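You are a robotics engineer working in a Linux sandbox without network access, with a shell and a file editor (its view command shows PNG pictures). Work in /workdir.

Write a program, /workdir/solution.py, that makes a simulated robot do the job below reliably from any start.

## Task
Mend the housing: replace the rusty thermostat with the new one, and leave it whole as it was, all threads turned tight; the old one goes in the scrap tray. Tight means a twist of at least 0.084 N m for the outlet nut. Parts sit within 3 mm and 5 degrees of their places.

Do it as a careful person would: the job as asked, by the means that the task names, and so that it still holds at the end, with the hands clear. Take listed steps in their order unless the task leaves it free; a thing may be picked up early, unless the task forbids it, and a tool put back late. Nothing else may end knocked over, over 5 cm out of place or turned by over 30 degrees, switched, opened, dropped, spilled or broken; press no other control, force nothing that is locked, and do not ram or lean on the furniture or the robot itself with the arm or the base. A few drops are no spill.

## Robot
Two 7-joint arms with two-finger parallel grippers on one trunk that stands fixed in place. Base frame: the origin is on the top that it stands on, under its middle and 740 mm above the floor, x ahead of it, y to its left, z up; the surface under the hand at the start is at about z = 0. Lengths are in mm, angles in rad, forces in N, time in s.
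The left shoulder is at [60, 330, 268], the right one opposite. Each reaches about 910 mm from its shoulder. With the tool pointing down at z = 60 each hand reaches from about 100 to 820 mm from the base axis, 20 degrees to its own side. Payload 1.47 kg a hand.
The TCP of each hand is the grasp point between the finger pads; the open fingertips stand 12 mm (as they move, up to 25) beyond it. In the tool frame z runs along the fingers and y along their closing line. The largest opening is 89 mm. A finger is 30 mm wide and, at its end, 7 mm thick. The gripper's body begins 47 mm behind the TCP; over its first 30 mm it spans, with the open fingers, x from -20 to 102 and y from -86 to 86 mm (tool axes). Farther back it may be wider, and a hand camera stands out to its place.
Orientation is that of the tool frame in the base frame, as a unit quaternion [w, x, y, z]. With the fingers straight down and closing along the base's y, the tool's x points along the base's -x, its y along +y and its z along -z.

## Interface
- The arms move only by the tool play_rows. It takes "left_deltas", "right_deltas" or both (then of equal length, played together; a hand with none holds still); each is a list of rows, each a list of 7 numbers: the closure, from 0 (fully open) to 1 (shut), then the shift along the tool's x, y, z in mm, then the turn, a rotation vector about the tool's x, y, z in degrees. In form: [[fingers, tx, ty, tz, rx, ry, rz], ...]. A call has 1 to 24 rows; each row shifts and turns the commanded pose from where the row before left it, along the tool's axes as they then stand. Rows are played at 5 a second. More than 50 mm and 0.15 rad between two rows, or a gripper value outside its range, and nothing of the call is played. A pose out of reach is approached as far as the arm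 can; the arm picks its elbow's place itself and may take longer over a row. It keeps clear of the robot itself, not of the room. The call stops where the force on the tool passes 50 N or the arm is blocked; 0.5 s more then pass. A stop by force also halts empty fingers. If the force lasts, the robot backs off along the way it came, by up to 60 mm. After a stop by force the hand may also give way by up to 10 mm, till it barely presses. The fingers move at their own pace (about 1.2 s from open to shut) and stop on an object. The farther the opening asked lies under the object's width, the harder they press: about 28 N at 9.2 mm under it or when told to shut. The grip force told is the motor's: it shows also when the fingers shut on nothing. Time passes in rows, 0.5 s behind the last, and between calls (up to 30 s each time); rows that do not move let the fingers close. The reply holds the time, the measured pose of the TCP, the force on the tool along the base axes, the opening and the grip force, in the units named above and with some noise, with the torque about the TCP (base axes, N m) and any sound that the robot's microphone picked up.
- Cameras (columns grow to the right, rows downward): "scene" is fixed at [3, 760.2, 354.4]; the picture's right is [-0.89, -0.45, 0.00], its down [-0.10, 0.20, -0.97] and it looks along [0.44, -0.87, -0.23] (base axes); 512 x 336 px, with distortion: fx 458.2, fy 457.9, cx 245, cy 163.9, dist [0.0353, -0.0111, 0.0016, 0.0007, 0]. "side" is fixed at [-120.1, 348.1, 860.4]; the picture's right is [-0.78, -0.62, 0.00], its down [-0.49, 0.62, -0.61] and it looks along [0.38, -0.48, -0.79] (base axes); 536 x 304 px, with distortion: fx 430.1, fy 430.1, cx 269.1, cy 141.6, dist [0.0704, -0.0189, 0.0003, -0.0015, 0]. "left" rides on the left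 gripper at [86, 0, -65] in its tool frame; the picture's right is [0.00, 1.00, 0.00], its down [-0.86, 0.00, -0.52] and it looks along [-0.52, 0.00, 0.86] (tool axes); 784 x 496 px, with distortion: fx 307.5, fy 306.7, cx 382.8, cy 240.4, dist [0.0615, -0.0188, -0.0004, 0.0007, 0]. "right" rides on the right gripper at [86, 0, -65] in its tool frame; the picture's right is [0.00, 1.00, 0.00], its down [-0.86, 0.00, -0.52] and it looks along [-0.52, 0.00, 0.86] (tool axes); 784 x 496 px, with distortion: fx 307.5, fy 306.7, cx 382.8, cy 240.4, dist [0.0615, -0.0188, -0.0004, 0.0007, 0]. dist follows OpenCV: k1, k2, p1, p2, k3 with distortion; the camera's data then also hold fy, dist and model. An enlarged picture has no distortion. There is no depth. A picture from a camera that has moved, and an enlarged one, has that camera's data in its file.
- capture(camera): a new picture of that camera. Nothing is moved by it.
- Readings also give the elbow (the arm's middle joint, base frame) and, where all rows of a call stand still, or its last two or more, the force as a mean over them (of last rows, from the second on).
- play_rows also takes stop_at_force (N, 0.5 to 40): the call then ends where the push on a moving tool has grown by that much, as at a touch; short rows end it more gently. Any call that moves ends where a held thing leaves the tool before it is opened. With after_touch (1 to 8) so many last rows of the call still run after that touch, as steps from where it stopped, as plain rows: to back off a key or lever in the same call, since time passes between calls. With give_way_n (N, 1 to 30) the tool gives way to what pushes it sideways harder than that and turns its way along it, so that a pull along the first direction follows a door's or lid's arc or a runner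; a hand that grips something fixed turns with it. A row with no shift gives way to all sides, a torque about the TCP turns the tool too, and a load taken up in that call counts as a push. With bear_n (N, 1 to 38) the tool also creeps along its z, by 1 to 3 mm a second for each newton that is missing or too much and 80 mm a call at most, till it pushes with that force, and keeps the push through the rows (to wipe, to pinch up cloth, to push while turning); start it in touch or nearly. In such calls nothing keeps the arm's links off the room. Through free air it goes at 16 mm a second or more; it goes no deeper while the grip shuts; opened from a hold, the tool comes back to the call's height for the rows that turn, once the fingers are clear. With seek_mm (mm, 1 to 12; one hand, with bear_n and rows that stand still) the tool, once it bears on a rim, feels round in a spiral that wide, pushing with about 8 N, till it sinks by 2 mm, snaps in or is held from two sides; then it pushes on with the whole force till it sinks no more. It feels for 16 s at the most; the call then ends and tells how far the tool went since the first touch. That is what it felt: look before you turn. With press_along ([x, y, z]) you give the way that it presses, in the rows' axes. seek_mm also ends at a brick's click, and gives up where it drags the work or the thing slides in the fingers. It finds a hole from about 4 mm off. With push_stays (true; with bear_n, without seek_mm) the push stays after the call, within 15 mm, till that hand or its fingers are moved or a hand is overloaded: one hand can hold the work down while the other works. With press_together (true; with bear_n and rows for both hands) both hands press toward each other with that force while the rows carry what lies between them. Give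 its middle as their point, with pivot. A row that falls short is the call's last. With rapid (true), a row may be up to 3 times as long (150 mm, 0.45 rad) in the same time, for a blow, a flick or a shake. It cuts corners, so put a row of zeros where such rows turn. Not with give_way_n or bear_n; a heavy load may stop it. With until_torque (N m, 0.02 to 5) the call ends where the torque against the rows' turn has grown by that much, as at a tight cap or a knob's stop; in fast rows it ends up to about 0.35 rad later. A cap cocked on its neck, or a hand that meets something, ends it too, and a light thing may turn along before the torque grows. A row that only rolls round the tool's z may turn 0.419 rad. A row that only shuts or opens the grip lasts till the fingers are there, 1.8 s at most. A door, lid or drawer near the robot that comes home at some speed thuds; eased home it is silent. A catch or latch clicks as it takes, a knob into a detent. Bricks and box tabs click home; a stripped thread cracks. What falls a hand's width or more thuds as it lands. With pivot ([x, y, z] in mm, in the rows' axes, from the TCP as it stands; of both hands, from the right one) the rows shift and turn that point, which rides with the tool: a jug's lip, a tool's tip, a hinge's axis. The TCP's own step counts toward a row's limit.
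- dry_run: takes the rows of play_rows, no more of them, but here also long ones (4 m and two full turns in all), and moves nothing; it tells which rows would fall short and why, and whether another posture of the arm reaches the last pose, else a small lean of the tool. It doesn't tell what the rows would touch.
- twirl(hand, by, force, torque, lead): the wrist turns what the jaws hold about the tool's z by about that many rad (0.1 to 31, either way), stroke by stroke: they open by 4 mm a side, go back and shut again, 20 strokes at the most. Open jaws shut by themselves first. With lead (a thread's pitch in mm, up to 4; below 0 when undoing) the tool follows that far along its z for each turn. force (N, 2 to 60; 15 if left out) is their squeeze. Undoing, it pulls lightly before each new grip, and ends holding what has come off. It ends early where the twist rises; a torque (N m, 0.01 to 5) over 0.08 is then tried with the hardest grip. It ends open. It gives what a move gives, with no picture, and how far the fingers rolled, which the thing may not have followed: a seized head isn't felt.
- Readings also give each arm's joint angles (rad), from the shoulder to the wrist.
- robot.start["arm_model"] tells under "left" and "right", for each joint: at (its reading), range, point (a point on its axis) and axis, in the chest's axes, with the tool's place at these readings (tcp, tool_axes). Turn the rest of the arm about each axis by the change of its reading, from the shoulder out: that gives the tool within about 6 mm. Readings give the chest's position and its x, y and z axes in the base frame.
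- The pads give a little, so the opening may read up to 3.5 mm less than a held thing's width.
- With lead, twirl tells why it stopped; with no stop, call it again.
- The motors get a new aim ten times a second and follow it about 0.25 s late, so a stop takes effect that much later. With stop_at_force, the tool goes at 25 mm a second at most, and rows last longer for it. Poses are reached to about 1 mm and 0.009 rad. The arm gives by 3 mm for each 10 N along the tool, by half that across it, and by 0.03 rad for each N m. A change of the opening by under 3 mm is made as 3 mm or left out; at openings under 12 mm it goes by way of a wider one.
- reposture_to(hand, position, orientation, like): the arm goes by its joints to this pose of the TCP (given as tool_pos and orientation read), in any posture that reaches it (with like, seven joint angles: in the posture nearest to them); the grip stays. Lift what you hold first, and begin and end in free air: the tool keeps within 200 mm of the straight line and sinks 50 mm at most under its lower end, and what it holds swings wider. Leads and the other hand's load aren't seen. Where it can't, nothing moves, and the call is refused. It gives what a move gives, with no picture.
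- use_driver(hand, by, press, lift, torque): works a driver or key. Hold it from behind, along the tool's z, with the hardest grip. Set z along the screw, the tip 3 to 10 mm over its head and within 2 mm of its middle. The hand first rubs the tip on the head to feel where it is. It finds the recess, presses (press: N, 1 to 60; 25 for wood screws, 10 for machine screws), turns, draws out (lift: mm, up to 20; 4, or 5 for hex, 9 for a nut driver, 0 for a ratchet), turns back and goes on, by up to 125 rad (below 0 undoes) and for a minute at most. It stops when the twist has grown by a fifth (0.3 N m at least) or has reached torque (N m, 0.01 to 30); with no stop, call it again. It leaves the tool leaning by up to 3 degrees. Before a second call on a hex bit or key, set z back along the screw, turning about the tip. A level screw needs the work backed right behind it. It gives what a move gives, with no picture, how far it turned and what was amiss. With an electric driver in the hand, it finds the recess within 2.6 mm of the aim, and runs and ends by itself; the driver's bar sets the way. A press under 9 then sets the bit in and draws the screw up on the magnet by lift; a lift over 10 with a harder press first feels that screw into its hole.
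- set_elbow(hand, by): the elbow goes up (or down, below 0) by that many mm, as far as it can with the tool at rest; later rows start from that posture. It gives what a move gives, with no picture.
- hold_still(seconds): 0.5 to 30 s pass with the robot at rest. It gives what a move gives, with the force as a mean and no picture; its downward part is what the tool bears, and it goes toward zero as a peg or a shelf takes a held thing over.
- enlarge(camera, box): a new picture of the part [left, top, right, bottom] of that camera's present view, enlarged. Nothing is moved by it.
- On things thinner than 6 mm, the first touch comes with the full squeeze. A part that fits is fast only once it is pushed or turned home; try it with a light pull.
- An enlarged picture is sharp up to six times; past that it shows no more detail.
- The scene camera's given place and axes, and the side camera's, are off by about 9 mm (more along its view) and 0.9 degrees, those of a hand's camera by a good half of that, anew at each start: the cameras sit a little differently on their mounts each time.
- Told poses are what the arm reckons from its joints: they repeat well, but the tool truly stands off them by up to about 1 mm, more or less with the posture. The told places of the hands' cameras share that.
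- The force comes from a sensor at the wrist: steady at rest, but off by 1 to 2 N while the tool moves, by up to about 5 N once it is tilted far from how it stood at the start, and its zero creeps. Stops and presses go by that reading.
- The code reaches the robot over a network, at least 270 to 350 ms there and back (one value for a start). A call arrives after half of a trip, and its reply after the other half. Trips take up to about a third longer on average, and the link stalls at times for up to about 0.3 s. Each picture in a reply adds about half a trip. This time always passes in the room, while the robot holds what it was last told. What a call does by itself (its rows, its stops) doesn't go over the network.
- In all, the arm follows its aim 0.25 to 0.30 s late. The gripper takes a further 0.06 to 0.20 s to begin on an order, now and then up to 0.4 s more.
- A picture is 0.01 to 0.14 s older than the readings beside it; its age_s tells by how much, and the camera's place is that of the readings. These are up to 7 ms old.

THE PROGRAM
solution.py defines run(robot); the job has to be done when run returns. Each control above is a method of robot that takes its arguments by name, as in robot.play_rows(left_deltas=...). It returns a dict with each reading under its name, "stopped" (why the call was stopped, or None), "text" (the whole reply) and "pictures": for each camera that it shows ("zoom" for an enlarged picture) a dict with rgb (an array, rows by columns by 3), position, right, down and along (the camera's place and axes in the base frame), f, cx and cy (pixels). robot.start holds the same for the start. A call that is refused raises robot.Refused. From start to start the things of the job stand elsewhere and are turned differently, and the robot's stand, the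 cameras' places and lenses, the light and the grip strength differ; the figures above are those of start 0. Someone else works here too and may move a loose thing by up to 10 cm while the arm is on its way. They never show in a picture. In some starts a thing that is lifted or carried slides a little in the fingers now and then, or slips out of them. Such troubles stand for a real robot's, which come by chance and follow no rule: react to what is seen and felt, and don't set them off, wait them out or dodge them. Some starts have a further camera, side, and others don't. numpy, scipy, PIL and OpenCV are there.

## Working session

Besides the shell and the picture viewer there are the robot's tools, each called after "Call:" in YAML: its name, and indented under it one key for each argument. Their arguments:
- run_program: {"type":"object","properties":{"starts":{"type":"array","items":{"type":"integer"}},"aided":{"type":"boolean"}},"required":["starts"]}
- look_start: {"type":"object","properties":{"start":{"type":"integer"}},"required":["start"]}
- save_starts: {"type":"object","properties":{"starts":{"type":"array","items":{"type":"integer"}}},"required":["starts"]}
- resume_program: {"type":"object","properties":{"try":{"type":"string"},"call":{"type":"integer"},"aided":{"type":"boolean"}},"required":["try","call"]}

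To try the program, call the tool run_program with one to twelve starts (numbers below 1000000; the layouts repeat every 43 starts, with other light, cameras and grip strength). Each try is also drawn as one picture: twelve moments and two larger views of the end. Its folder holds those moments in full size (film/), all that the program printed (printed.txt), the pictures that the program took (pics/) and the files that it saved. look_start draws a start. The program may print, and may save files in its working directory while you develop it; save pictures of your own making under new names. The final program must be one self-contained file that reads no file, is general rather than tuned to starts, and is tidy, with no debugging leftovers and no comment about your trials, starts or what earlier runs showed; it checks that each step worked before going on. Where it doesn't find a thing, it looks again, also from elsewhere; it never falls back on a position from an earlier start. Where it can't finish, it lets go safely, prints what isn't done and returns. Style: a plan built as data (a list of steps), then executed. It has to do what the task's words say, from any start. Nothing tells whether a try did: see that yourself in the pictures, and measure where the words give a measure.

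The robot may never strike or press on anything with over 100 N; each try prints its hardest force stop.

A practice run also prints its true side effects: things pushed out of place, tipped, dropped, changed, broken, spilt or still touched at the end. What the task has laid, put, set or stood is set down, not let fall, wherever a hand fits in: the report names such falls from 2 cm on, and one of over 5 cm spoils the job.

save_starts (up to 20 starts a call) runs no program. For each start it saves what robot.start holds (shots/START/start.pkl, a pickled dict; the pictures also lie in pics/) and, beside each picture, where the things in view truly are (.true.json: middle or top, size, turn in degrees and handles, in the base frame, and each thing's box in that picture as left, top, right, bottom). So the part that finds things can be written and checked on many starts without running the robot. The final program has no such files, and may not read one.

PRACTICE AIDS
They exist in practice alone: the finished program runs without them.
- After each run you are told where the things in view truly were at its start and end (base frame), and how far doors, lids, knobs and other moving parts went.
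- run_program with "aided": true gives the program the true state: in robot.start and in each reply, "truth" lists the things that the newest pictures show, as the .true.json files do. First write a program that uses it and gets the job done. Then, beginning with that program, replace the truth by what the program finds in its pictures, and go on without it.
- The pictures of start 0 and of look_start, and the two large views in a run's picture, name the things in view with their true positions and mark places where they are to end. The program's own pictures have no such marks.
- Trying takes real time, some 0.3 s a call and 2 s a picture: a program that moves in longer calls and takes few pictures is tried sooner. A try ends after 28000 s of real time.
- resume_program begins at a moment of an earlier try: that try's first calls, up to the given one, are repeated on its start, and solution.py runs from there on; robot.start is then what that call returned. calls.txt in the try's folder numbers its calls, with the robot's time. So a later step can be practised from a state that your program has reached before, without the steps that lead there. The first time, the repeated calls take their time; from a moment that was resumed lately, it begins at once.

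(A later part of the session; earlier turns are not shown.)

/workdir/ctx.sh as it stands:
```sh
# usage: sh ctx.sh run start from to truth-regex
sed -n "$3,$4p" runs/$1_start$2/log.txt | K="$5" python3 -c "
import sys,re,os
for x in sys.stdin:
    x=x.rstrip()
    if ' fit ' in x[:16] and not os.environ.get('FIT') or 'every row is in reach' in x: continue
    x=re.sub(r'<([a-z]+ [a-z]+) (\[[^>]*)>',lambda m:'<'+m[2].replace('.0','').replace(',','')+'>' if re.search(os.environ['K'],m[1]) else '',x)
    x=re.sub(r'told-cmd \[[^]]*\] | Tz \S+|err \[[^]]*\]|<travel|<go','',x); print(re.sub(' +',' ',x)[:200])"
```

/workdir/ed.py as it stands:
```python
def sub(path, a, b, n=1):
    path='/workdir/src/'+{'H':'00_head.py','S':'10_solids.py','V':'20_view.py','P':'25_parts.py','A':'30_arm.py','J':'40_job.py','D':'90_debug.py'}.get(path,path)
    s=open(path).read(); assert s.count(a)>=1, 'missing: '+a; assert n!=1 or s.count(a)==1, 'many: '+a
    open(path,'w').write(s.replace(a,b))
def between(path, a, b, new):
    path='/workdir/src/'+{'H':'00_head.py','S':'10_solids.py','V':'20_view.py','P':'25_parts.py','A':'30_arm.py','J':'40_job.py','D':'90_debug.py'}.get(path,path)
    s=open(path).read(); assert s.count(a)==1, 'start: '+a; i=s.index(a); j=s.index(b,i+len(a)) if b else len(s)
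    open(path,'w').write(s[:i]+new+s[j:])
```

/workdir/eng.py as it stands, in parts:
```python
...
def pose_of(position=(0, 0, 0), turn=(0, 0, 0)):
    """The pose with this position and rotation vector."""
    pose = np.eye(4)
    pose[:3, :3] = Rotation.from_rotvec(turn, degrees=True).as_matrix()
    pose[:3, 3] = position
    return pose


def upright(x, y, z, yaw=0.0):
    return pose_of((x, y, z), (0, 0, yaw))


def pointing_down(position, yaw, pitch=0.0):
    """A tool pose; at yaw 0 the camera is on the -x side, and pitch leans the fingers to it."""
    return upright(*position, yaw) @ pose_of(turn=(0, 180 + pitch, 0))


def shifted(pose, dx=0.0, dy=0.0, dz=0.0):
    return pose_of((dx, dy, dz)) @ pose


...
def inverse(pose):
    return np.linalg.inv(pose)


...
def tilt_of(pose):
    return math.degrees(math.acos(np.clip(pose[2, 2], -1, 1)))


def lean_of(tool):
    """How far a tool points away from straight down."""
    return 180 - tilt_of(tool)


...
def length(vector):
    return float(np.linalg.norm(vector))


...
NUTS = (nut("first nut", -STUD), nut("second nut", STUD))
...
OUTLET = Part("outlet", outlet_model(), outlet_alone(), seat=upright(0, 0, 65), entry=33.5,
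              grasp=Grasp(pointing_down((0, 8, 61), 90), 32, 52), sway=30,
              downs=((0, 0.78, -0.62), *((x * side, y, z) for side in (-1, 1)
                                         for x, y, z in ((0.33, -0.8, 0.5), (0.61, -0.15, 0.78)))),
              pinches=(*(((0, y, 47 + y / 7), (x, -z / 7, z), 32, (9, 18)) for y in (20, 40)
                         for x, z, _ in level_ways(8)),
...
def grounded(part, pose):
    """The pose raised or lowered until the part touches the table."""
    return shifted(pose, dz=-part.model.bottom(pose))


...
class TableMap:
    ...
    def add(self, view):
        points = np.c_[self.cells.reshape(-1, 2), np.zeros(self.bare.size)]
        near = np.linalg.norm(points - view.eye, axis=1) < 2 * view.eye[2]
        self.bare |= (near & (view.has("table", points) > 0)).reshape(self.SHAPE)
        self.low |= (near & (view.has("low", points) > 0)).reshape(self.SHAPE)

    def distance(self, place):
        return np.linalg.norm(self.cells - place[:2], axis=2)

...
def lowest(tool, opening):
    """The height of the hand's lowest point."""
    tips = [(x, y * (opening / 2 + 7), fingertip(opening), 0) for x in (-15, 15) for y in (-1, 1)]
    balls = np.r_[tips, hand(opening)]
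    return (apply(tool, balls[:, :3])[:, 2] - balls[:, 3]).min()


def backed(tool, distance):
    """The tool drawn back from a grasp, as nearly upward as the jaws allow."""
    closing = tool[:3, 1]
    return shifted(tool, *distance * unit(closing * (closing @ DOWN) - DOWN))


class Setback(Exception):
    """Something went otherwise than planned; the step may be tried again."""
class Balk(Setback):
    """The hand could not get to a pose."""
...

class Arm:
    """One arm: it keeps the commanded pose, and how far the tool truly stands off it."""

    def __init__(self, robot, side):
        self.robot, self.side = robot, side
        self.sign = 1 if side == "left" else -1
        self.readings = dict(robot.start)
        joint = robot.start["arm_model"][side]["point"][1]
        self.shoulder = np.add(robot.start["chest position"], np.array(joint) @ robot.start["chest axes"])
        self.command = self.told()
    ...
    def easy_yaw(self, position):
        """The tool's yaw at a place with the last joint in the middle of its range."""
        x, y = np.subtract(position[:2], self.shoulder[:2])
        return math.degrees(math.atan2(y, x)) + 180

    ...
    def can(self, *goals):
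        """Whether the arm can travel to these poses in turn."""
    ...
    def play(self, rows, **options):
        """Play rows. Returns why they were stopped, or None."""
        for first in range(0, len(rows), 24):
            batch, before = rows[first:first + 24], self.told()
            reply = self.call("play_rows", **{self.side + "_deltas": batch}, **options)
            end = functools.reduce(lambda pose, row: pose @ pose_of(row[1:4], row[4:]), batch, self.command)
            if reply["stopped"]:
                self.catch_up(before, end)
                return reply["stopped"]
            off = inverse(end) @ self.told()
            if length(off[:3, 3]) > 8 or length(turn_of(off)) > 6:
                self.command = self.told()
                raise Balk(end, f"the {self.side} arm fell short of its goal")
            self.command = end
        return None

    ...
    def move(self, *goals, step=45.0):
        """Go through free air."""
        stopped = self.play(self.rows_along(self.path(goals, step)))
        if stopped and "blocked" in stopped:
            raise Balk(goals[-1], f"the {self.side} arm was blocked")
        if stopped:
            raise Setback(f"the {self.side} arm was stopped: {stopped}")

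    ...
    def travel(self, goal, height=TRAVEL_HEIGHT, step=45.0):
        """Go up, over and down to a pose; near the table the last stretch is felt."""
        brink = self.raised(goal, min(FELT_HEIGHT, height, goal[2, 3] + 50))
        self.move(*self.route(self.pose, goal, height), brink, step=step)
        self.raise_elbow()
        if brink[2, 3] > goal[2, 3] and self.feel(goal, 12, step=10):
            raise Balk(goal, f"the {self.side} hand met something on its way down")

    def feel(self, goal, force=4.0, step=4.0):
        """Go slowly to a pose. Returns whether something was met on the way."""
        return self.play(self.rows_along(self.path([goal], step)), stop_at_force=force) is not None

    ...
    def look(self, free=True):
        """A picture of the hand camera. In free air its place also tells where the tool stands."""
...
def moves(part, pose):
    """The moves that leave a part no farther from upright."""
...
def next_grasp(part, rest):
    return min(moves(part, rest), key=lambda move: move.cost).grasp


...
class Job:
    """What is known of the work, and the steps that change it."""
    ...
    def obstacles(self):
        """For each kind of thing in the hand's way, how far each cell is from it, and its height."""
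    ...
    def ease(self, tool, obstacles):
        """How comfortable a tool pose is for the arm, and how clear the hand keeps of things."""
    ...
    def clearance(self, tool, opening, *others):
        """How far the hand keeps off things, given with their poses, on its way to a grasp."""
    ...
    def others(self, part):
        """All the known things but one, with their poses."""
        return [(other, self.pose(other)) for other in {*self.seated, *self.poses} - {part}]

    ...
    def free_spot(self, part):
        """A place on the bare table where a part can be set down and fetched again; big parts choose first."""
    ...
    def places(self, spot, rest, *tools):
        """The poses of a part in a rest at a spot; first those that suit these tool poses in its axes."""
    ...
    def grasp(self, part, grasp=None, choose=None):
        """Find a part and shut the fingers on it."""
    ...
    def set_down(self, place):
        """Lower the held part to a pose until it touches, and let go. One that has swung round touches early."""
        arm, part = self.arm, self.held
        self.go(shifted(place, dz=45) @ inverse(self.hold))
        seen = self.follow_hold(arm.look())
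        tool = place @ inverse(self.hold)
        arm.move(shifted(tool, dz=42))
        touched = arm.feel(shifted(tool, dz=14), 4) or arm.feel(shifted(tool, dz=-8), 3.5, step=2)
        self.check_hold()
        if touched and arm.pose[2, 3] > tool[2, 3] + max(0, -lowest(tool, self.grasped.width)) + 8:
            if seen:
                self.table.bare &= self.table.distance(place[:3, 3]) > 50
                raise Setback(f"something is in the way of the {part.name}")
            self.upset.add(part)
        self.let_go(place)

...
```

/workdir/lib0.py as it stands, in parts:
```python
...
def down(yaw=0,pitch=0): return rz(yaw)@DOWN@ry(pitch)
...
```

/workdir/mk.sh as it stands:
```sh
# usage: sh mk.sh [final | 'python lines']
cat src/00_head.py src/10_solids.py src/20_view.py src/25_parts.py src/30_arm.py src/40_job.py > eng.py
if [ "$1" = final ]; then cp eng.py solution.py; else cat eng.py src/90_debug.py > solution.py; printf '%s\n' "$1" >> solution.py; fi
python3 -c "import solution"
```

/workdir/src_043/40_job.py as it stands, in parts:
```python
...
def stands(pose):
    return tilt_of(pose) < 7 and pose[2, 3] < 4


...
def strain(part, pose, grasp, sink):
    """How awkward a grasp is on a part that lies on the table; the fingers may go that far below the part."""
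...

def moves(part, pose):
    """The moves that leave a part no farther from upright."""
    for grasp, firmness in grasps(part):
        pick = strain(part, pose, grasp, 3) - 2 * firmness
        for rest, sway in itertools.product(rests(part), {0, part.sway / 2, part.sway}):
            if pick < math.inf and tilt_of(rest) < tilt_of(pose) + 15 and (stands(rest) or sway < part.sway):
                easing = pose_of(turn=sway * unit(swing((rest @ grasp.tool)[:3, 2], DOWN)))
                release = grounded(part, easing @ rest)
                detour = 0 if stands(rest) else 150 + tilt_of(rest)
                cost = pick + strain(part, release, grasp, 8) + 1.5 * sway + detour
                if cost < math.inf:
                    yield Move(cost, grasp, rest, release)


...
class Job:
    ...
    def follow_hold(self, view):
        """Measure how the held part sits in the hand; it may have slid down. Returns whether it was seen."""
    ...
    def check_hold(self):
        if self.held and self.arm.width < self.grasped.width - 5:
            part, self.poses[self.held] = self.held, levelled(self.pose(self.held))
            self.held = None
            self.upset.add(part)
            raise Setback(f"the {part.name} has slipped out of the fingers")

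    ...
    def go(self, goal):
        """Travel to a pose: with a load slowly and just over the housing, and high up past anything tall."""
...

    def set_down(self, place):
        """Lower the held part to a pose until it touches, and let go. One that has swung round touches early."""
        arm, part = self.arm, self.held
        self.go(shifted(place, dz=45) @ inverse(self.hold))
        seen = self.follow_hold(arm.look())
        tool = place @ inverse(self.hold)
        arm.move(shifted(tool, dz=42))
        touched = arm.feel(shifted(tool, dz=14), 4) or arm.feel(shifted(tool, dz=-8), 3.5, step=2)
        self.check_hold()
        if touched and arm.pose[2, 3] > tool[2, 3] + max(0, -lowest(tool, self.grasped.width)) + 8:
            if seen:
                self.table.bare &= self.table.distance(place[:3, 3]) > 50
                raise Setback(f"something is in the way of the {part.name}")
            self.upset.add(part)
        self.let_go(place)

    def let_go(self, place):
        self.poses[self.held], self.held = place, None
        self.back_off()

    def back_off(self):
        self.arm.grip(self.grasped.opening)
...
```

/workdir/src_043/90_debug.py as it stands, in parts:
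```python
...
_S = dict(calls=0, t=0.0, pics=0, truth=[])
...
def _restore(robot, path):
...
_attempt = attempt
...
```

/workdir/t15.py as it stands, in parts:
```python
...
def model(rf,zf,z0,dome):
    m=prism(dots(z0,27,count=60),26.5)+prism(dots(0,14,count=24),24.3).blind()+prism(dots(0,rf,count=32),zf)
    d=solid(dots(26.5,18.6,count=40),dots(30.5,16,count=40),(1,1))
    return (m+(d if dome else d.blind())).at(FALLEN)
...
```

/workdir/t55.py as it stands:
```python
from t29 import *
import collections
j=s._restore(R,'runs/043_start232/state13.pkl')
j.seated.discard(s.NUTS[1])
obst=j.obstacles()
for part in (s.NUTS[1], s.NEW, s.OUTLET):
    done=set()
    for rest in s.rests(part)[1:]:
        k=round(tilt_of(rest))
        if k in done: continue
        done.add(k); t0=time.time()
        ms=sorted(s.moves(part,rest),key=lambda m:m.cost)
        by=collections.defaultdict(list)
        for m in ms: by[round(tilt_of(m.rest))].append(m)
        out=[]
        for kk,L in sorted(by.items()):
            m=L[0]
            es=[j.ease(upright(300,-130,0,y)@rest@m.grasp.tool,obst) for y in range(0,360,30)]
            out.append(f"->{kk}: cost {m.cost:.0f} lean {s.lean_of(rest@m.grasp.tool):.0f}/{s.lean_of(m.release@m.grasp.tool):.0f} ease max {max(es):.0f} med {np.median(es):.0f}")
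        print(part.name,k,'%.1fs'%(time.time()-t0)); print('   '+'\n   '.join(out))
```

```bash
cd /workdir && cat > t57.py <<'E'
from t29 import *
class Rob:
    start=None
    class Refused(Exception): pass
    def dry_run(s,**k): return dict(text='every row is in reach')
j=s._restore(Rob(),'runs/043_start232/state13.pkl')
part=s.NUTS[1]; j.seated.discard(part); j.upset.add(part)
for xy in ((328.8,51),(585,-35),(300,31)):
  for yaw in (0,20,40):
    pose=upright(*xy,0,yaw)@s.grounded(part, s.pose_of((0,0,0),(180,0,0))); j.poses[part]=pose
    j.arm.command=s.pointing_down((*xy,80),j.arm.easy_yaw(xy))
    obst=j.obstacles(); spot=j.free_spot(part); others=j.others(part)
    ms=sorted(s.moves(part,pose),key=lambda m:m.cost-j.ease(pose@m.grasp.tool,obst))
    print(xy,yaw,'spot',spot)
    for m in [m for m in ms if tilt_of(m.rest)<100][:2]+ms[:1]:
        g=m.grasp; pl=j.places(spot,m.release,g.tool,s.next_grasp(part,m.rest).tool)[0]
        print('   ',round(tilt_of(m.rest)),'rank',round(m.cost-j.ease(pose@g.tool,obst)),'lean',round(s.lean_of(pose@g.tool)),'gap',round(j.clearance(pose@g.tool,g.opening,(part,pose),*others),1),'can',j.arm.can(s.backed(pose@g.tool,g.hover),pose@g.tool),
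          'place gap',round(j.clearance(pl@g.tool,g.opening,(part,pl),*others),1),'can',j.arm.can(pose@g.tool,pl@g.tool,s.backed(pl@g.tool,g.hover)),'ease',round(j.ease(pl@g.tool,obst)))
E
python3 t57.py
```

```text
(328.8, 51) 0 spot [345. 140.]
    90 rank 211 lean 12 gap 5.2 can True place gap -9.9 can True ease -9
    90 rank 241 lean 12 gap 5.2 can True place gap -9.9 can True ease -9
    180 rank 198 lean 0 gap 5.2 can True place gap 5.2 can True ease 175
(328.8, 51) 20 spot [345. 140.]
    90 rank 203 lean 12 gap 5.2 can True place gap -9.9 can True ease -9
    90 rank 266 lean 12 gap -0.9 can True place gap -9.9 can True ease -9
    180 rank 196 lean 0 gap 5.2 can True place gap 5.2 can True ease 171
(328.8, 51) 40 spot [345. 140.]
    90 rank 215 lean 12 gap 5.2 can True place gap -9.9 can True ease -9
    90 rank 226 lean 12 gap 5.2 can True place gap -9.9 can True ease -9
    180 rank 199 lean 0 gap 5.2 can True place gap 5.2 can True ease 171
(585, -35) 0 spot [300.  15.]
    90 rank 202 lean 12 gap 5.2 can True place gap 5.2 can True ease -54
    90 rank 203 lean 12 gap 5.2 can True place gap 5.2 can True ease -54
    180 rank 177 lean 0 gap 5.2 can True place gap 5.2 can True ease 158
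(585, -35) 20 spot [300.  15.]
    90 rank 202 lean 12 gap 5.2 can True place gap 5.2 can True ease -54
    90 rank 207 lean 12 gap 5.2 can True place gap 5.2 can True ease -54
    180 rank 178 lean 0 gap 5.2 can True place gap 5.2 can True ease 151
(585, -35) 40 spot [300.  15.]
    90 rank 200 lean 12 gap 5.2 can True place gap 5.2 can True ease -54
    90 rank 203 lean 12 gap 5.2 can True place gap 5.2 can True ease -54
    180 rank 179 lean 0 gap 5.2 can True place gap 5.2 can True ease 151
(300, 31) 0 spot [345. 140.]
    90 rank 204 lean 12 gap 5.2 can True place gap -7.0 can True ease 10
    90 rank 206 lean 12 gap 5.2 can True place gap -7.0 can True ease 10
    180 rank 194 lean 0 gap 5.2 can True place gap 5.2 can True ease 170
(300, 31) 20 spot [345. 140.]
    90 rank 211 lean 12 gap 5.2 can True place gap -7.0 can True ease 10
    90 rank 216 lean 12 gap 5.2 can True place gap -7.0 can True ease 10
    180 rank 190 lean 0 gap 5.2 can True place gap 5.2 can True ease 173
(300, 31) 40 spot [345. 140.]
    90 rank 209 lean 12 gap 5.2 can True place gap -7.0 can True ease 10
    90 rank 217 lean 12 gap 5.2 can True place gap -7.0 can True ease 10
    180 rank 197 lean 0 gap 5.2 can True place gap 5.2 can True ease 175
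```

```bash
cd /workdir && echo == 220; FIT=1 sh ctx.sh 043 220 622 645 'outlet nut' | cut -c1-170; echo == 244; FIT=1 sh ctx.sh 043 244 392 406 'gasket' | cut -c1-170; echo == 286;  FIT=1 sh ctx.sh 043 286 400 415 'water' | cut -c1-170; echo == 280;  FIT=1 sh ctx.sh 043 280 360 376 'gasket|water|therm' | cut -c1-190
```

```text
== 220
 fit first nut [231.3 98.6 85.3 y-53.4 t0.0] sup 0.89 moved [ 0.17 -0.02 -4.02]
 fit first nut [231.3 98.6 85.3 y-52.7 t0.0] sup 0.89 moved [ 0.17 -0.04 -4.01]
 fit first nut [231.4 98.7 85.5 y-111.9 t0.1] sup 0.88 moved [ 0.26 0.01 -7.83]
 fit first nut [231.4 98.7 85.5 y-53.5 t0.1] sup 0.89 moved [ 0.25 0.05 -7.8 ]
 fit first nut [231.4 98.7 85.5 y-52.7 t0.0] sup 0.89 moved [ 0.26 0.02 -7.83]
done: screw on the first nut
=== STEP 13 screw on the second nut after call 332 t 836.8 cpu 68
 840.2 #333 l move<look_from<locate [355.2 249.9 205.0 y-146.2 t0.0] F [-0.6, 0.0, -0.2] w 23.6 q3,7 -15 57
 841.4 #334 set_elbow {'hand': 'left', 'by': 150} -> {'tool_pos': [353.8, 250.5, 206.0], 'elbow': [-32.9, 403.0, 540.9], 'wrist_torque': [0.02, -0.13, -0.01], 'gripper_wi
 #335 look <[231 99 90] 7 0> <[355 251 5] 89 0> 
 fit model [355.3 249.8 -0.0 y28.1 t0.0] sup 0.91 moved [-0.04 0.07 -0.01]
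 fit model [225.2 222.4 0.0 y-0.0 t0.0] sup 0.00 moved [0. 0. 0.]
 fit model [263.3 142.0 1.4 y9.3 t0.2] sup 0.00 moved [0. 0. 0.]
 845.0 #336 l move<grasp<put_on [355.3 249.8 101.5 y178.1 t0.1] F [-0.3, 0.1, -0.3] w 23.6 q3,7 -27 23
 846.2 #337 set_elbow {'hand': 'left', 'by': 150} -> {'tool_pos': [354.9, 250.9, 102.5], 'elbow': [24.1, 390.1, 557.1], 'wrist_torque': [-0.02, -0.09, -0.01], 'gripper_wi
 849.1 #338 l feel<grasp<put_on [355.4 249.8 51.5 y178.1 t0.1] F [-0.5, 0.3, 0.5] w 23.6 q3,7 -29 20
 #339 look <[231 99 90] 7 0> <[265 244 5] 73 0> 
 fit second nut [355.3 248.5 0.4 y27.0 t0.0] sup 0.04 moved [-0.06 -1.3 -0. ]
 fit second nut [354.6 252.7 0.4 y49.3 t0.0] sup 0.03 moved [-0.76 2.92 0.04]
 fit second nut [355.1 250.7 0.4 y68.7 t0.0] sup 0.04 moved [-0.2 0.88 0.01]
setback (screw on the second nut): the second nut is not where it was
 851.3 #340 l grip<free_hand<recover [355.6 250.9 51.9 y178.0 t0.3] F [-0.6, 0.1, 0.7] w 35.7 q3,7 -29 20
 855.4 #341 l feel<free_hand<recover [355.6 251.0 111.9 y178.0 t0.3] F [-0.3, 0.4, 0.2] w 35.7 q3,7 -25 23
 858.3 #342 l move<look_from<locate [230.7 49.6 205.0 y178.0 t0.1] F [0.0, -0.2, 0.3] w 35.7 q3,7 4 55
== 244
 fit new thermostat [229.8 48.7 35.8 y-90.5 t0.1] sup 0.82 moved [-0.28 -0.73 0.73]
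done: seat the new thermostat
=== STEP 10 put the gasket back after call 181 t 484.3 cpu 47
 487.6 #182 l move<look_from<locate [171.2 -120.0 205.0 y89.9 t0.1] F [0.6, 0.0, 0.4] w 32.7 q3,7 16 -14
 #183 look <[183 -117 2] 105 0> 
 fit model [170.9 -120.2 -0.3 y105.9 t0.0] sup 0.84 moved [-0. -0.02 -0.1 ]
 fit model [183.6 -133.0 0.8 y-73.9 t0.0] sup 0.21 moved [-2.41 2.18 1. ]
 fit model [202.4 -86.6 0.0 y-12.1 t0.0] sup 0.16 moved [ 0.07 0.02 -0.01]
 491.8 #184 l move<grasp<put_on [220.0 -106.2 117.0 y15.9 t0.1] F [0.3, -0.6, 0.1] w 32.7 q3,7 15 -92
 494.6 #185 l feel<grasp<put_on [219.9 -106.2 67.0 y15.9 t0.1] F [0.3, 0.0, 0.3] w 32.7 q3,7 10 -91
 #186 look <[118 -106 2] 109 0> 
 fit gasket [173.0 -122.0 0.1 y116.1 t0.0] sup 0.03 moved [ 2.12 -1.82 0.02]
setback (put the gasket back): the gasket is not where it was
 496.6 #187 l grip<free_hand<recover [219.8 -106.1 67.3 y15.8 t0.2] F [0.4, 0.0, 0.3] w 44.8 q3,7 10 -91
 500.6 #188 l feel<free_hand<recover [219.8 -106.1 127.3 y15.8 t0.2] F [0.7, -0.4, 0.4] w 44.8 q3,7 12 -93
== 286
 fit model [231.0 49.7 0.2 y-89.5 t0.1] sup 0.92 moved [ 0.04 -0.22 0.18]
 fit gasket [231.2 49.6 62.1 y-89.2 t0.0] sup 0.70 moved [ 0.04 -0.19 -0.05]
done: put the gasket back
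=== STEP 11 put the outlet back after call 202 t 508.8 cpu 41
 512.1 #203 l move<look_from<locate [332.7 -108.8 205.0 y-179.3 t0.0] F [-0.1, -0.3, 0.0] w 52.1 q3,7 7 60
 #204 look <[324 -95 37] 31 0> 
 fit model [332.5 -109.0 0.1 y31.3 t0.1] sup 0.84 moved [ 0.05 -0.02 0.06]
 fit model [294.0 -95.8 0.9 y-78.8 t0.0] sup 0.24 moved [-1.48 -1.65 0.72]
 fit model [332.3 -108.9 -0.6 y31.3 t0.0] sup 0.84 moved [-0.61 0.98 5.61]
 516.1 #205 l move<grasp<put_on [328.4 -102.1 156.0 y121.3 t0.0] F [-0.1, -0.4, -0.1] w 52.1 q3,7 12 2
 519.0 #206 l feel<grasp<put_on [328.3 -102.1 106.0 y121.3 t0.0] F [-0.1, -0.1, 0.1] w 52.1 q3,7 8 2
 #207 look <[239 -90 37] 39 0> 
 fit outlet [328.4 -100.6 0.3 y37.7 t0.1] sup 0.17 moved [-4.1 8.35 0.1 ]
setback (put the outlet back): the outlet is not where it was
 521.7 #208 l grip<free_hand<recover [329.0 -101.7 105.4 y121.6 t0.2] F [-0.6, -0.3, 0.2] w 64.0 q3,7 8 2
 525.8 #209 l feel<free_hand<recover [329.0 -101.7 165.4 y121.6 t0.2] F [-0.3, -0.7, -0.2] w 64.0 q3,7 9 1
== 280
done: put the rusty thermostat in the scrap tray
=== STEP 9 seat the new thermostat after call 177 t 492.0 cpu 40
 496.8 #178 r move<look_from<locate [248.4 256.6 205.0 y122.2 t0.1] F [0.8, -0.1, -0.3] w 30.0 q3,7 7 132
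 #179 look <[248 257 21] -79 0> <[418 -79 2] 74 0> <[536 -154 37] 105 0> <[551 26 49] 0 0>
 fit model [248.0 256.7 0.5 y101.7 t0.0] sup 0.91 moved [ 0.01 0.01 -0.03]
 fit model [246.0 266.0 -0.3 y100.2 t0.0] sup 0.31 moved [0.07 0.02 0.05]
 fit model [235.8 259.4 0.5 y72.0 t0.0] sup 0.29 moved [0.03 0.17 0.18]
 503.7 #180 r move<grasp<put_on [248.0 256.6 151.3 y-78.3 t0.0] F [0.8, -0.2, 0.0] w 30.0 q3,7 32 -18
 505.1 #181 set_elbow {'hand': 'right', 'by': 150} -> {'tool_pos': [248.5, 257.3, 151.2], 'elbow': [160.0, -151.1, 483.9], 'wrist_torque': [-0.04, 0.1, 0.01], 'gripper_width': 30.0} right ha
 507.9 #182 r feel<grasp<put_on [248.0 256.6 101.3 y-78.3 t0.0] F [0.6, -0.4, -0.3] w 30.0 q3,7 21 -20
 #183 look <[248 257 21] -79 0> <[418 -79 2] 74 0> <[536 -154 37] 105 0> <[551 26 49] 0 0>
 fit new thermostat [247.6 257.0 0.0 y101.0 t0.0] sup 0.69 moved [-0.47 0.36 -0.29]
 509.7 #184 r feel<close_on<grasp<put_on [247.6 257.0 93.6 y-79.0 t0.0] F [0.7, -0.2, -0.3] w 30.0 q3,7 21 -19
 512.1 #185 r feel<close_on<grasp<put_on [247.5 257.0 73.1 y-79.0 t0.0] F [0.2, 0.1, -0.4] w 30.0 q3,7 21 -19 stopped in row 8 (right hand): the force on the tool changed by as much as was a
setback (seat the new thermostat): the fingers met something on the way to the new thermostat
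 513.6 #186 r grip<free_hand<recover [247.5 257.0 73.1 y-79.0 t0.0] F [0.5, -0.3, -0.5] w 42.0 q3,7 21 -19
 517.7 #187 r feel<free_hand<recover [247.5 257.0 133.1 y-79.0 t0.0] F [0.6, -0.1, -0.3] w 42.0 q3,7 22 -20
```

```bash
cd /workdir && cat ed.py && python3 - <<'E'
from ed import *
sub('A','''class Arm:
    """One arm''','''class Touch(Balk):
    """The hand, or what it holds, met something on its way down."""


class Arm:
    """One arm''')
sub('A','raise Balk(goal, f"the {self.side} hand met something on its way down")','raise Touch(goal, f"the {self.side} hand met something on its way down")')
sub('J','''                detour = 0 if stands(rest) else 150 + tilt_of(rest)
                cost = pick + strain(part, release, grasp, 8) + 1.5 * sway + detour
''','''                cost = pick + strain(part, release, grasp, 8) + 1.5 * sway + detour(rest)
''')
sub('J','''def moves(part, pose):''','''def detour(rest):
    """The cost of the further moves that a part needs from a rest: one, or two if it lies upside down."""
    return 0 if stands(rest) else tilt_of(rest) + (360 if tilt_of(rest) > 170 else 150)


def moves(part, pose):''')
between('J','''    def set_down(self, place):''','''    def let_go(self, place):''','''    def set_down(self, place):
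        """Lower the held part to a pose until it touches, and let go. One that has swung round touches early."""
        arm, part, touched = self.arm, self.held, False
        try:
            self.go(shifted(place, dz=45) @ inverse(self.hold))
        except Touch:
            touched = True
        seen = self.follow_hold(arm.look(free=not touched))
        tool = place @ inverse(self.hold)
        if not touched:
            arm.move(shifted(tool, dz=42))
            touched = arm.feel(shifted(tool, dz=14), 4) or arm.feel(shifted(tool, dz=-8), 3.5, step=2)
        self.check_hold()
        if touched and arm.pose[2, 3] > tool[2, 3] + max(0, -lowest(tool, self.grasped.width)) + 8:
            if seen:
                self.table.bare &= self.table.distance(place[:3, 3]) > 50
                raise Balk(tool, f"something is in the way of the {part.name}")
            self.upset.add(part)
        self.let_go(place)

''')
E
grep -n -A26 "def set_down" src/40_job.py; sh ctx.sh 043 217 1 2000 water | grep -n "setback\|TESTDROP" | head -30
```

```text
def sub(path, a, b, n=1):
    path='/workdir/src/'+{'H':'00_head.py','S':'10_solids.py','V':'20_view.py','P':'25_parts.py','A':'30_arm.py','J':'40_job.py','D':'90_debug.py'}.get(path,path)
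    s=open(path).read(); assert s.count(a)>=1, 'missing: '+a; assert n!=1 or s.count(a)==1, 'many: '+a
    open(path,'w').write(s.replace(a,b))
def between(path, a, b, new):
    path='/workdir/src/'+{'H':'00_head.py','S':'10_solids.py','V':'20_view.py','P':'25_parts.py','A':'30_arm.py','J':'40_job.py','D':'90_debug.py'}.get(path,path)
    s=open(path).read(); assert s.count(a)==1, 'start: '+a; i=s.index(a); j=s.index(b,i+len(a)) if b else len(s)
    open(path,'w').write(s[:i]+new+s[j:])
526:    def set_down(self, place):
527-        """Lower the held part to a pose until it touches, and let go. One that has swung round touches early."""
528-        arm, part, touched = self.arm, self.held, False
529-        try:
530-            self.go(shifted(place, dz=45) @ inverse(self.hold))
531-        except Touch:
532-            touched = True
533-        seen = self.follow_hold(arm.look(free=not touched))
534-        tool = place @ inverse(self.hold)
535-        if not touched:
536-            arm.move(shifted(tool, dz=42))
537-            touched = arm.feel(shifted(tool, dz=14), 4) or arm.feel(shifted(tool, dz=-8), 3.5, step=2)
538-        self.check_hold()
539-        if touched and arm.pose[2, 3] > tool[2, 3] + max(0, -lowest(tool, self.grasped.width)) + 8:
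540-            if seen:
541-                self.table.bare &= self.table.distance(place[:3, 3]) > 50
542-                raise Balk(tool, f"something is in the way of the {part.name}")
543-            self.upset.add(part)
544-        self.let_go(place)
545-
546-    def let_go(self, place):
547-        self.poses[self.held], self.held = place, None
548-        self.back_off()
549-
550-    def back_off(self):
551-        self.arm.grip(self.grasped.opening)
552-        self.arm.move(backed(self.arm.pose, self.grasped.hover), step=20)
184:TESTDROP new thermostat [500.5 30.6 32.5 y-179.8 t0.0]
230:TESTDROP outlet [500.8 29.9 102.5 y-0.0 t0.2]
231:setback (put the outlet back): the right arm was stopped: test drop
233:setback (put the outlet back): the outlet has slipped out of the fingers
281:setback (put the outlet back): the right arm fell short of its goal
285:setback (put the outlet back): the right hand met something on its way down
290:setback (put the outlet back): the right arm fell short of its goal
293:setback (put the outlet back): the right hand met something on its way down
297:setback (put the outlet back): the right hand met something on its way down
301:setback (put the outlet back): the right hand met something on its way down
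306:setback (take the hand away): the right hand met something on its way down
310:setback (take the hand away): the right hand met something on its way down
314:setback (take the hand away): the right hand met something on its way down
318:setback (take the hand away): the right hand met something on its way down
322:setback (take the hand away): the right hand met something on its way down
326:setback (take the hand away): the right hand met something on its way down
330:setback (take the hand away): the right hand met something on its way down
333:setback (take the hand away): the outlet has slipped out of the fingers
```

```bash
cd /workdir && FIT=1 sh ctx.sh 043 217 1 2000 water | awk '/turn_over/ && !f {f=1} f' | grep -v "fit model" | awk '/fell short/ && !n {n=NR} {L[NR]=$0} END{for(i=n-32;i<n+22;i++) print L[i]}' | cut -c1-200
```

```text
 fit outlet [506.1 -154.0 30.3 y-1.4 t57.1] sup 0.83 moved [-0.12 -0.3 0.69]
 fit outlet [506.3 -153.7 29.3 y-1.7 t56.9] sup 0.82 moved [-2.92 -2.18 9.26]
 615.1 #242 r move<close_views<search [540.4 -81.0 211.6 y-160.0 t0.0] F [0.2, -0.2, -0.6] w 59.6 q3,7 4 8 stops so far: 1, the hardest at 50 N
 #243 look <[528 -123 38] -30 57> 
 619.4 #244 r feel<close_views<search<stand_up<grasp [564.4 -146.8 211.6 y-160.0 t0.0] F [-0.2, 0.0, -0.6] w 59.6 q3,7 1 1 stops so far: 1, the hardest at 50 N
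 #245 look <[528 -123 38] -30 57> 
 fit outlet [505.9 -153.5 30.7 y-0.6 t58.1] sup 0.89 moved [0.01 0. 0.05]
 fit outlet [505.9 -153.5 30.7 y-0.6 t58.1] sup 0.89 moved [ 0.04 -0. 0.11]
 fit outlet [505.9 -153.5 30.6 y-0.6 t58.1] sup 0.89 moved [-0.03 0. -0.02]
 fit outlet [505.9 -153.5 30.7 y-0.6 t58.1] sup 0.89 moved [0.05 0.02 0.16]
 fit outlet [505.9 -153.5 30.6 y-0.6 t58.0] sup 0.89 moved [0.04 0.04 0.12]
 fit outlet [505.9 -153.5 30.7 y-0.6 t58.1] sup 0.89 moved [-0.08 -0. -0.21]
 dry 11 right hand would fall short: row 7 (row 7: the arm is stretched; short by 69.0 mm and 0.0 rad; another posture of the arm reaches the last pose)
 dry 11 right hand would fall short: row 7, 8 (row 7: the arm is stretched; short by 71.0 mm and 0.0 rad; another posture of the arm reaches the last pose)
 dry 10 right hand would fall short: row 7 (row 7: the arm is stretched; short by 68.0 mm and 0.0 rad; another posture of the arm reaches the last pose)
 dry 11 right hand would fall short: row 7 (row 7: the arm is stretched; short by 83.0 mm and 0.0 rad; another posture of the arm reaches the last pose)
 dry 11 right hand would fall short: row 7, 8 (row 7: the arm is stretched; short by 76.0 mm and 0.0 rad; another posture of the arm reaches the last pose)
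 dry 10 right hand would fall short: row 7 (row 7: the arm is stretched; short by 74.0 mm and 0.0 rad; another posture of the arm reaches the last pose)
 641.0 #256 r move<turn_over<stand_up [560.6 -110.5 136.0 y-120.7 t149.8] F [-0.1, 0.6, -2.1] w 45.6 q3,7 9 -41 stops so far: 1, the hardest at 50 N
 644.0 #257 r feel<turn_over<stand_up [560.6 -110.6 86.1 y-120.7 t149.8] F [0.9, 0.7, -0.6] w 45.6 q3,7 9 -41 stops so far: 1, the hardest at 50 N
 #258 look <[528 -123 38] -30 57> 
 fit outlet [505.9 -153.7 30.5 y-1.8 t56.9] sup 0.89 moved [-0.05 -0.24 -0.15]
 645.8 #259 r feel<close_on<turn_over<stand_up<grasp [558.1 -109.8 80.0 y-120.7 t29.6] F [0.3, 0.4, -1.3] w 45.6 q3,7 9 -41 stops so far: 1, the hardest at 50 N
 648.7 #260 r feel<close_on<turn_over<stand_up<grasp [544.9 -101.9 46.3 y-120.7 t29.6] F [0.2, 0.6, -1.3] w 45.6 q3,7 9 -40 stops so far: 1, the hardest at 50 N
 650.5 #261 r grip<close_on<turn_over<stand_up<grasp [544.9 -101.9 46.3 y-120.7 t29.6] F [-0.1, 1.0, -0.6] w 33.6 q3,7 9 -40 stops so far: 1, the hardest at 50 N
 652.8 #262 r feel<lift<turn_over<stand_up [544.9 -101.9 71.3 y-120.7 t29.6] F [0.2, 0.6, -2.4] w 33.6 q3,7 10 -40 stops so far: 1, the hardest at 50 N
 656.9 #263 r move<set_down<turn_over [675.6 -172.5 157.1 y-115.2 t144.0] F [0.3, -0.9, -2.6] w 33.6 q3,7 20 -86 stops so far: 1, the hardest at 50 N
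 659.8 #264 r feel<set_down<turn_over [675.6 -172.5 107.0 y-115.2 t144.0] F [0.1, -1.0, -2.6] w 33.6 q3,7 19 -91 stops so far: 1, the hardest at 50 N
 #265 look <[686 -151 63] -25 61> 
 fit outlet [664.9 -195.2 49.7 y-24.5 t3.2] sup 0.13 moved [0.31 0.08 2.69]
 fit outlet [664.7 -195.2 41.4 y-24.7 t2.8] sup 0.15 moved [0.1 0.08 0.34]
 fit outlet [664.8 -195.2 38.4 y-25.0 t3.0] sup 0.17 moved [0.16 0.11 3.39]
setback (put the outlet back): the right arm fell short of its goal
 665.9 #267 r feel<free_hand<recover [675.0 -170.8 173.7 y-115.1 t144.1] F [0.5, -0.9, -2.4] w 33.6 q3,7 18 -86 stops so far: 1, the hardest at 50 N
 669.6 #269 r move<set_down<put_away [504.4 -125.6 157.0 y-100.1 t144.0] F [0.3, -1.0, -2.9] w 33.6 q3,7 25 -106 stops so far: 1, the hardest at 50 N
 672.6 #270 r feel<set_down<put_away [504.7 -125.9 113.0 y-100.2 t144.0] F [1.0, -0.9, -2.6] w 32.8 q3,7 25 -112 stops so far: 1, the hardest at 50 N stopped in row 5 (right hand): the force on the to
setback (put the outlet back): the right hand met something on its way down
 676.7 #271 r feel<free_hand<recover [504.8 -125.9 172.9 y-100.2 t144.0] F [0.5, -1.3, -2.8] w 32.8 q3,7 24 -104 stops so far: 1, the hardest at 50 N
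 682.1 #273 r move<set_down<put_away [519.0 -166.0 157.0 y139.9 t144.0] F [-0.7, -0.5, -2.1] w 32.8 q3,7 49 111 stops so far: 1, the hardest at 50 N
 684.9 #274 r feel<set_down<put_away [518.9 -166.0 107.0 y139.9 t144.0] F [-0.9, 0.0, 6.9] w 32.8 q3,7 49 122 stops so far: 1, the hardest at 50 N
 #275 look <[540 -180 63] -132 59> 
 fit outlet [502.4 -149.3 47.7 y-129.9 t2.6] sup 0.18 moved [ 0.14 -0.42 1.62]
 fit outlet [502.3 -148.9 38.9 y-130.1 t2.4] sup 0.20 moved [ 0.12 -0.05 -1.14]
 fit outlet [502.5 -149.1 36.8 y-130.6 t2.4] sup 0.19 moved [ 0.25 -0.17 2.77]
setback (put the outlet back): the right arm fell short of its goal
 693.8 #279 r move<set_down<put_away [508.3 -173.4 157.1 y109.6 t144.1] F [-0.5, 0.2, -2.3] w 32.8 q3,7 50 133 stops so far: 1, the hardest at 50 N
 697.0 #280 r feel<set_down<put_away [508.3 -173.4 113.8 y109.6 t144.1] F [-0.8, 0.3, 0.2] w 31.9 q3,7 47 138 stops so far: 1, the hardest at 50 N stopped in row 6 (right hand): the force on the tool 
setback (put the outlet back): the right hand met something on its way down
 701.1 #281 r feel<free_hand<recover [508.3 -173.4 173.8 y109.6 t144.1] F [-0.6, 0.2, -2.4] w 31.9 q3,7 49 131 stops so far: 1, the hardest at 50 N
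 709.0 #284 r move<set_down<put_away [485.9 -129.5 157.0 y-55.5 t144.0] F [0.7, -0.6, -3.6] w 31.9 q3,7 87 -83 stops so far: 1, the hardest at 50 N
 712.3 #285 r feel<set_down<put_away [485.9 -129.6 113.6 y-55.5 t144.0] F [0.8, -0.1, -1.1] w 31.9 q3,7 82 -84 stops so far: 1, the hardest at 50 N stopped in row 6 (right hand): the force on the tool
setback (put the outlet back): the right hand met something on its way down
 716.4 #286 r feel<free_hand<recover [485.9 -129.6 173.7 y-55.5 t144.0] F [0.7, -0.4, -3.9] w 31.9 q3,7 89 -82 stops so far: 1, the hardest at 50 N
 719.5 #288 r move<set_down<put_away [504.5 -125.6 157.0 y-100.4 t144.1] F [0.3, -1.3, -3.0] w 31.9 q3,7 87 -44 stops so far: 1, the hardest at 50 N
```

```bash
cd /workdir && grep -E "^ *(26[3-7]|27[4-7])\b" runs/043_start217/calls.txt | cut -c1-420; grep -n -B3 -A3 "fell short of its goal" runs/043_start217/log.txt | cut -c1-330 | head -20
```

```text
263 656.9 s play_rows
264 659.8 s play_rows
265 660.2 s capture
266 661.7 s play_rows
267 665.9 s play_rows
274 684.9 s play_rows
275 685.3 s capture
276 686.8 s play_rows
277 691.0 s play_rows
513-           fit outlet [664.9 -195.2 49.7 y-24.5 t3.2] sup 0.13 moved [0.31 0.08 2.69]
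514-           fit outlet [664.7 -195.2 41.4 y-24.7 t2.8] sup 0.15 moved [0.1  0.08 0.34]
515-           fit outlet [664.8 -195.2 38.4 y-25.0 t3.0] sup 0.17 moved [0.16 0.11 3.39]
516:setback (put the outlet back): the right arm fell short of its goal
517- 665.9 #267 r feel<free_hand<recover       [675.0 -170.8 173.7 y-115.1 t144.1] told-cmd [-0.31 -0.6  -5.02] F [0.5, -0.9, -2.4] Tz 0.11 w 33.6 q3,7 18 -86 stops so far: 1, the hardest at 50 N
518-       dry 3 every row is in reach
519- 669.6 #269 r move<travel<go<set_down<put_away [504.4 -125.6 157.0 y-100.1 t144.0] told-cmd [-0.6   0.07 -5.54] F [0.3, -1.0, -2.9] Tz 0.08 w 33.6 q3,7 25 -106 stops so far: 1, the hardest at 50 N
--
527-           fit outlet [502.4 -149.3 47.7 y-129.9 t2.6] sup 0.18 moved [ 0.14 -0.42  1.62]
528-           fit outlet [502.3 -148.9 38.9 y-130.1 t2.4] sup 0.20 moved [ 0.12 -0.05 -1.14]
529-           fit outlet [502.5 -149.1 36.8 y-130.6 t2.4] sup 0.19 moved [ 0.25 -0.17  2.77]
530:setback (put the outlet back): the right arm fell short of its goal
531-       dry 3 every row is in reach
532- 693.8 #279 r move<travel<go<set_down<put_away [508.3 -173.4 157.1 y109.6 t144.1] told-cmd [-0.11  0.58 -0.26] F [-0.5, 0.2, -2.3] Tz 0.04 w 32.8 q3,7 50 133 stops so far: 1, the hardest at 50 N
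533- 697.0 #280 r feel<travel<go<set_down<put_away [508.3 -173.4 113.8 y109.6 t144.1] told-cmd [-0.44  1.19 -0.26] F [-0.8, 0.3, 0.2] Tz 0.04 w 31.9 q3,7 47 138 stops so far: 1, the hardest at 50 N stopped in row 6 (right hand): the force on the tool changed by as much as was asked; the commanded pose now lies on the row's lin
```

```bash
cd /workdir && sed -n 500,516p runs/043_start217/log.txt | cut -c1-300; sed -n 520,530p runs/043_start217/log.txt | cut -c1-300; for r in runs/04[0-3]_*; do n=$(grep -c "fell short of its goal" $r/log.txt); [ $n != 0 ] && echo $r $n; done; cat runs/04[23]_*/log.txt | grep -o "told-cmd \[[^]]*\]" | tr -d '[]' | awk '{d=sqrt($2*$2+$3*$3+$4*$4); h[int(d)]++} END{for(k in h) print k, h[k]}' | sort -n
```

```text
       dry 6 every row is in reach
       dry 7 every row is in reach
 641.0 #256 r move<travel<go<turn_over<stand_up [560.6 -110.5 136.0 y-120.7 t149.8] told-cmd [-1.2   0.61  2.45] F [-0.1, 0.6, -2.1] Tz 0.04 w 45.6 q3,7 9 -41 stops so far: 1, the hardest at 50 N
 644.0 #257 r feel<travel<go<turn_over<stand_up [560.6 -110.6 86.1 y-120.7 t149.8] told-cmd [-0.78  1.05  3.31] F [0.9, 0.7, -0.6] Tz 0.02 w 45.6 q3,7 9 -41 stops so far: 1, the hardest at 50 N
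       #258 look err [-0.82  1.14  3.13 -0.51 -0.62  0.01] <new thermostat [501.0, 29.0, 56.0] 0.0 0> <outlet gasket [501.0, 18.0, 64.0] 0.0 0> <water outlet [528.0, -123.0, 38.0] -30.0 57> <outlet nut [365.0, 96.0, 5.0] -136.0 0> <outlet nut [366.0, -115.0, 5.0] 165.0 0> <thermostat housing [501.0,
           fit outlet [505.9 -153.7 30.5 y-1.8 t56.9] sup 0.89 moved [-0.05 -0.24 -0.15]
 645.8 #259 r feel<close_on<turn_over<stand_up<grasp [558.1 -109.8 80.0 y-120.7 t29.6] told-cmd [-0.31  0.41  3.51] F [0.3, 0.4, -1.3] Tz 0.01 w 45.6 q3,7 9 -41 stops so far: 1, the hardest at 50 N
 648.7 #260 r feel<close_on<turn_over<stand_up<grasp [544.9 -101.9 46.3 y-120.7 t29.6] told-cmd [-0.34  0.65  3.13] F [0.2, 0.6, -1.3] Tz 0.03 w 45.6 q3,7 9 -40 stops so far: 1, the hardest at 50 N
 650.5 #261 r grip<close_on<turn_over<stand_up<grasp [544.9 -101.9 46.3 y-120.7 t29.6] told-cmd [-0.04  0.45  3.13] F [-0.1, 1.0, -0.6] Tz 0.02 w 33.6 q3,7 9 -40 stops so far: 1, the hardest at 50 N
 652.8 #262 r feel<lift<turn_over<stand_up [544.9 -101.9 71.3 y-120.7 t29.6] told-cmd [-0.    0.71  3.44] F [0.2, 0.6, -2.4] Tz 0.01 w 33.6 q3,7 10 -40 stops so far: 1, the hardest at 50 N
 656.9 #263 r move<travel<go<set_down<turn_over [675.6 -172.5 157.1 y-115.2 t144.0] told-cmd [-1.48  1.18  4.67] F [0.3, -0.9, -2.6] Tz 0.09 w 33.6 q3,7 20 -86 stops so far: 1, the hardest at 50 N
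 659.8 #264 r feel<travel<go<set_down<turn_over [675.6 -172.5 107.0 y-115.2 t144.0] told-cmd [-0.56  1.36  5.  ] F [0.1, -1.0, -2.6] Tz 0.09 w 33.6 q3,7 19 -91 stops so far: 1, the hardest at 50 N
       #265 look err [-1.1   0.91  5.06 -0.64 -0.47  0.05] <new thermostat [501.0, 29.0, 56.0] 0.0 0> <outlet gasket [501.0, 18.0, 64.0] 0.0 0> <water outlet [686.0, -151.0, 63.0] -25.0 61> <outlet nut [365.0, 96.0, 5.0] -136.0 0> <outlet nut [366.0, -115.0, 5.0] 165.0 0> <rusty thermostat [788.0, 2
           fit outlet [664.9 -195.2 49.7 y-24.5 t3.2] sup 0.13 moved [0.31 0.08 2.69]
           fit outlet [664.7 -195.2 41.4 y-24.7 t2.8] sup 0.15 moved [0.1  0.08 0.34]
           fit outlet [664.8 -195.2 38.4 y-25.0 t3.0] sup 0.17 moved [0.16 0.11 3.39]
setback (put the outlet back): the right arm fell short of its goal
 672.6 #270 r feel<travel<go<set_down<put_away [504.7 -125.9 113.0 y-100.2 t144.0] told-cmd [0. 0. 0.] F [1.0, -0.9, -2.6] Tz 0.13 w 32.8 q3,7 25 -112 stops so far: 1, the hardest at 50 N stopped in row 5 (right hand): the force on the tool changed by as much as was asked; the commanded pose now lie
setback (put the outlet back): the right hand met something on its way down
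 676.7 #271 r feel<free_hand<recover       [504.8 -125.9 172.9 y-100.2 t144.0] told-cmd [-0.97 -0.51 -0.08] F [0.5, -1.3, -2.8] Tz 0.1 w 32.8 q3,7 24 -104 stops so far: 1, the hardest at 50 N
       dry 5 every row is in reach
 682.1 #273 r move<travel<go<set_down<put_away [519.0 -166.0 157.0 y139.9 t144.0] told-cmd [-0.65 -0.05  0.04] F [-0.7, -0.5, -2.1] Tz 0.07 w 32.8 q3,7 49 111 stops so far: 1, the hardest at 50 N
 684.9 #274 r feel<travel<go<set_down<put_away [518.9 -166.0 107.0 y139.9 t144.0] told-cmd [1.36 1.36 5.73] F [-0.9, 0.0, 6.9] Tz 0.04 w 32.8 q3,7 49 122 stops so far: 1, the hardest at 50 N
       #275 look err [ 0.79  1.56  6.09 -0.27 -0.76 -0.07] <new thermostat [501.0, 29.0, 56.0] 0.0 0> <outlet gasket [501.0, 18.0, 64.0] 0.0 0> <water outlet [540.0, -180.0, 63.0] -132.0 59> <outlet nut [365.0, 96.0, 5.0] -136.0 0> <outlet nut [366.0, -115.0, 5.0] 165.0 0> <thermostat housing [501.0
           fit outlet [502.4 -149.3 47.7 y-129.9 t2.6] sup 0.18 moved [ 0.14 -0.42  1.62]
           fit outlet [502.3 -148.9 38.9 y-130.1 t2.4] sup 0.20 moved [ 0.12 -0.05 -1.14]
           fit outlet [502.5 -149.1 36.8 y-130.6 t2.4] sup 0.19 moved [ 0.25 -0.17  2.77]
setback (put the outlet back): the right arm fell short of its goal
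runs/040_start130 2
runs/040_start131 15
runs/040_start134 1
runs/040_start153 8
runs/040_start158 1
runs/041_start134 7
runs/041_start140 7
runs/041_start142 8
runs/041_start178 4
runs/043_start217 2
0 3497
1 2952
2 1020
3 179
4 27
5 11
6 6
7 1
```

```bash
cd /workdir && python3 - <<'E'
from ed import *
sub('J','''        if not touched:
            arm.move(shifted(tool, dz=42))
            touched = arm.feel(shifted(tool, dz=14), 4) or arm.feel(shifted(tool, dz=-8), 3.5, step=2)
''','''        for height, force, step in ((42, 6, 4), (14, 4, 4), (-8, 3.5, 2)):
            touched = touched or arm.feel(shifted(tool, dz=height), force, step)
''')
sub('J','raise Balk(tool, f"something is in the way of the {part.name}")','raise Setback(f"something is in the way of the {part.name}")')
sub('A','if length(off[:3, 3]) > 8 or','if length(off[:3, 3]) > 10 or')
E
sh mk.sh '' && python3 t55.py | head -6; cat runs/04[23]_*/log.txt | grep "feel<set_down" | grep -c . ;  cat runs/04[23]_*/log.txt | grep -c "in the way"; cat runs/04[23]_*/log.txt | grep -c "met something on its way"; grep -c "met something on its way" runs/04[123]_*/log.txt | grep -v ":0"
```

```text
second nut 90 0.4s
   ->0: cost 100 lean 6/69 ease max 178 med 138
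   ->90: cost 217 lean 6/6 ease max 178 med 138
second nut 180 0.3s
   ->90: cost 360 lean 60/15 ease max 5 med -153
   ->180: cost 567 lean 0/0 ease max 111 med 93
355
0
11
runs/043_start217/log.txt:11
```

```bash
cd /workdir && cat > x5.py <<'E'
_K = int(os.getcwd().split('start')[-1]) if 'start' in os.getcwd() else 0
_L = dict(on=False)
_sight0 = Job.sighting
def _sight(self, part, views, around, radius, tried=(), guess=None):
    flip = pose_of(2 * part.model.middle, (180, 0, 0))
    if not _L['on']: return _sight0(self, part, views, around, radius, tried, guess)
    pose, score = _sight0(self, part, views, around, radius, tried, None if guess is None else guess @ flip)
    return (None if pose is None else pose @ flip), score
Job.sighting = _sight
_play1 = Arm.play
def _play2(self, rows, **o):
    if _S['t'] > 720: raise KeyboardInterrupt
    return _play1(self, rows, **o)
Arm.play = _play2
def _nut_test(job):
    part = NUTS[0]
    for lie in (True, False):
        _L['on'] = lie; job.upset.add(part); print('=== PHASE', lie, _S['t'])
        _attempt(job, f'stand up lie={lie}', Job.stand_up, part)
_put0 = Job.put_away
def _put(self):
    if self.held is OUTLET and not _L.get('did'):
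        _L['did'] = True; self.hold = inverse(self.arm.pose) @ shifted(self.pose(OUTLET), dz=(44, 60, 75)[_K % 3]); print('FALSE HOLD')
    _put0(self)
if _K % 4 == 0:
    Job.put_away = _put; _STOP = 7
else:
    _STOP = 5; _EXPERIMENT = _nut_test
E
sh mk.sh "$(cat x5.py)"; tail -3 runs/043_start232/log.txt; head -3 runs/043_start232/log.txt | cut -c1-100; grep -h "=== STEP [5-7] " runs/043_start2[23]*/log.txt | head
```

```text
1650.4 #638 r feel<close_on<turn_over<stand_up<grasp [300.2 45.3 25.2 y-129.1 t0.1] told-cmd [ 0.21 -0.21  1.3 ] F [0.1, 0.2, 0.6] Tz 0.01 w 28.3 q3,7 -2 5
STOPPED HERE 638
END 1650.4 638 pics 141 cpu 284.347982237
TODO {9, 12, 13}
=== STEP 0 find the housing after call 0 t 0.0 cpu 1
   1.2 #1 l move<find_housing            [420.8 193.2 360.0 y-0.0 t0.0] told-cmd [-0.7  0.2 -0.3] F 
=== STEP 5 take off the second nut after call 49 t 155.5 cpu 22
=== STEP 6 take off the outlet after call 83 t 262.4 cpu 24
=== STEP 7 take off the gasket after call 116 t 362.4 cpu 28
=== STEP 5 take off the second nut after call 51 t 156.2 cpu 21
=== STEP 6 take off the outlet after call 84 t 264.4 cpu 22
=== STEP 7 take off the gasket after call 117 t 356.2 cpu 33
=== STEP 5 take off the second nut after call 48 t 151.5 cpu 25
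=== STEP 6 take off the outlet after call 80 t 254.0 cpu 26
=== STEP 7 take off the gasket after call 114 t 355.3 cpu 29
=== STEP 5 take off the second nut after call 105 t 304.9 cpu 62
```

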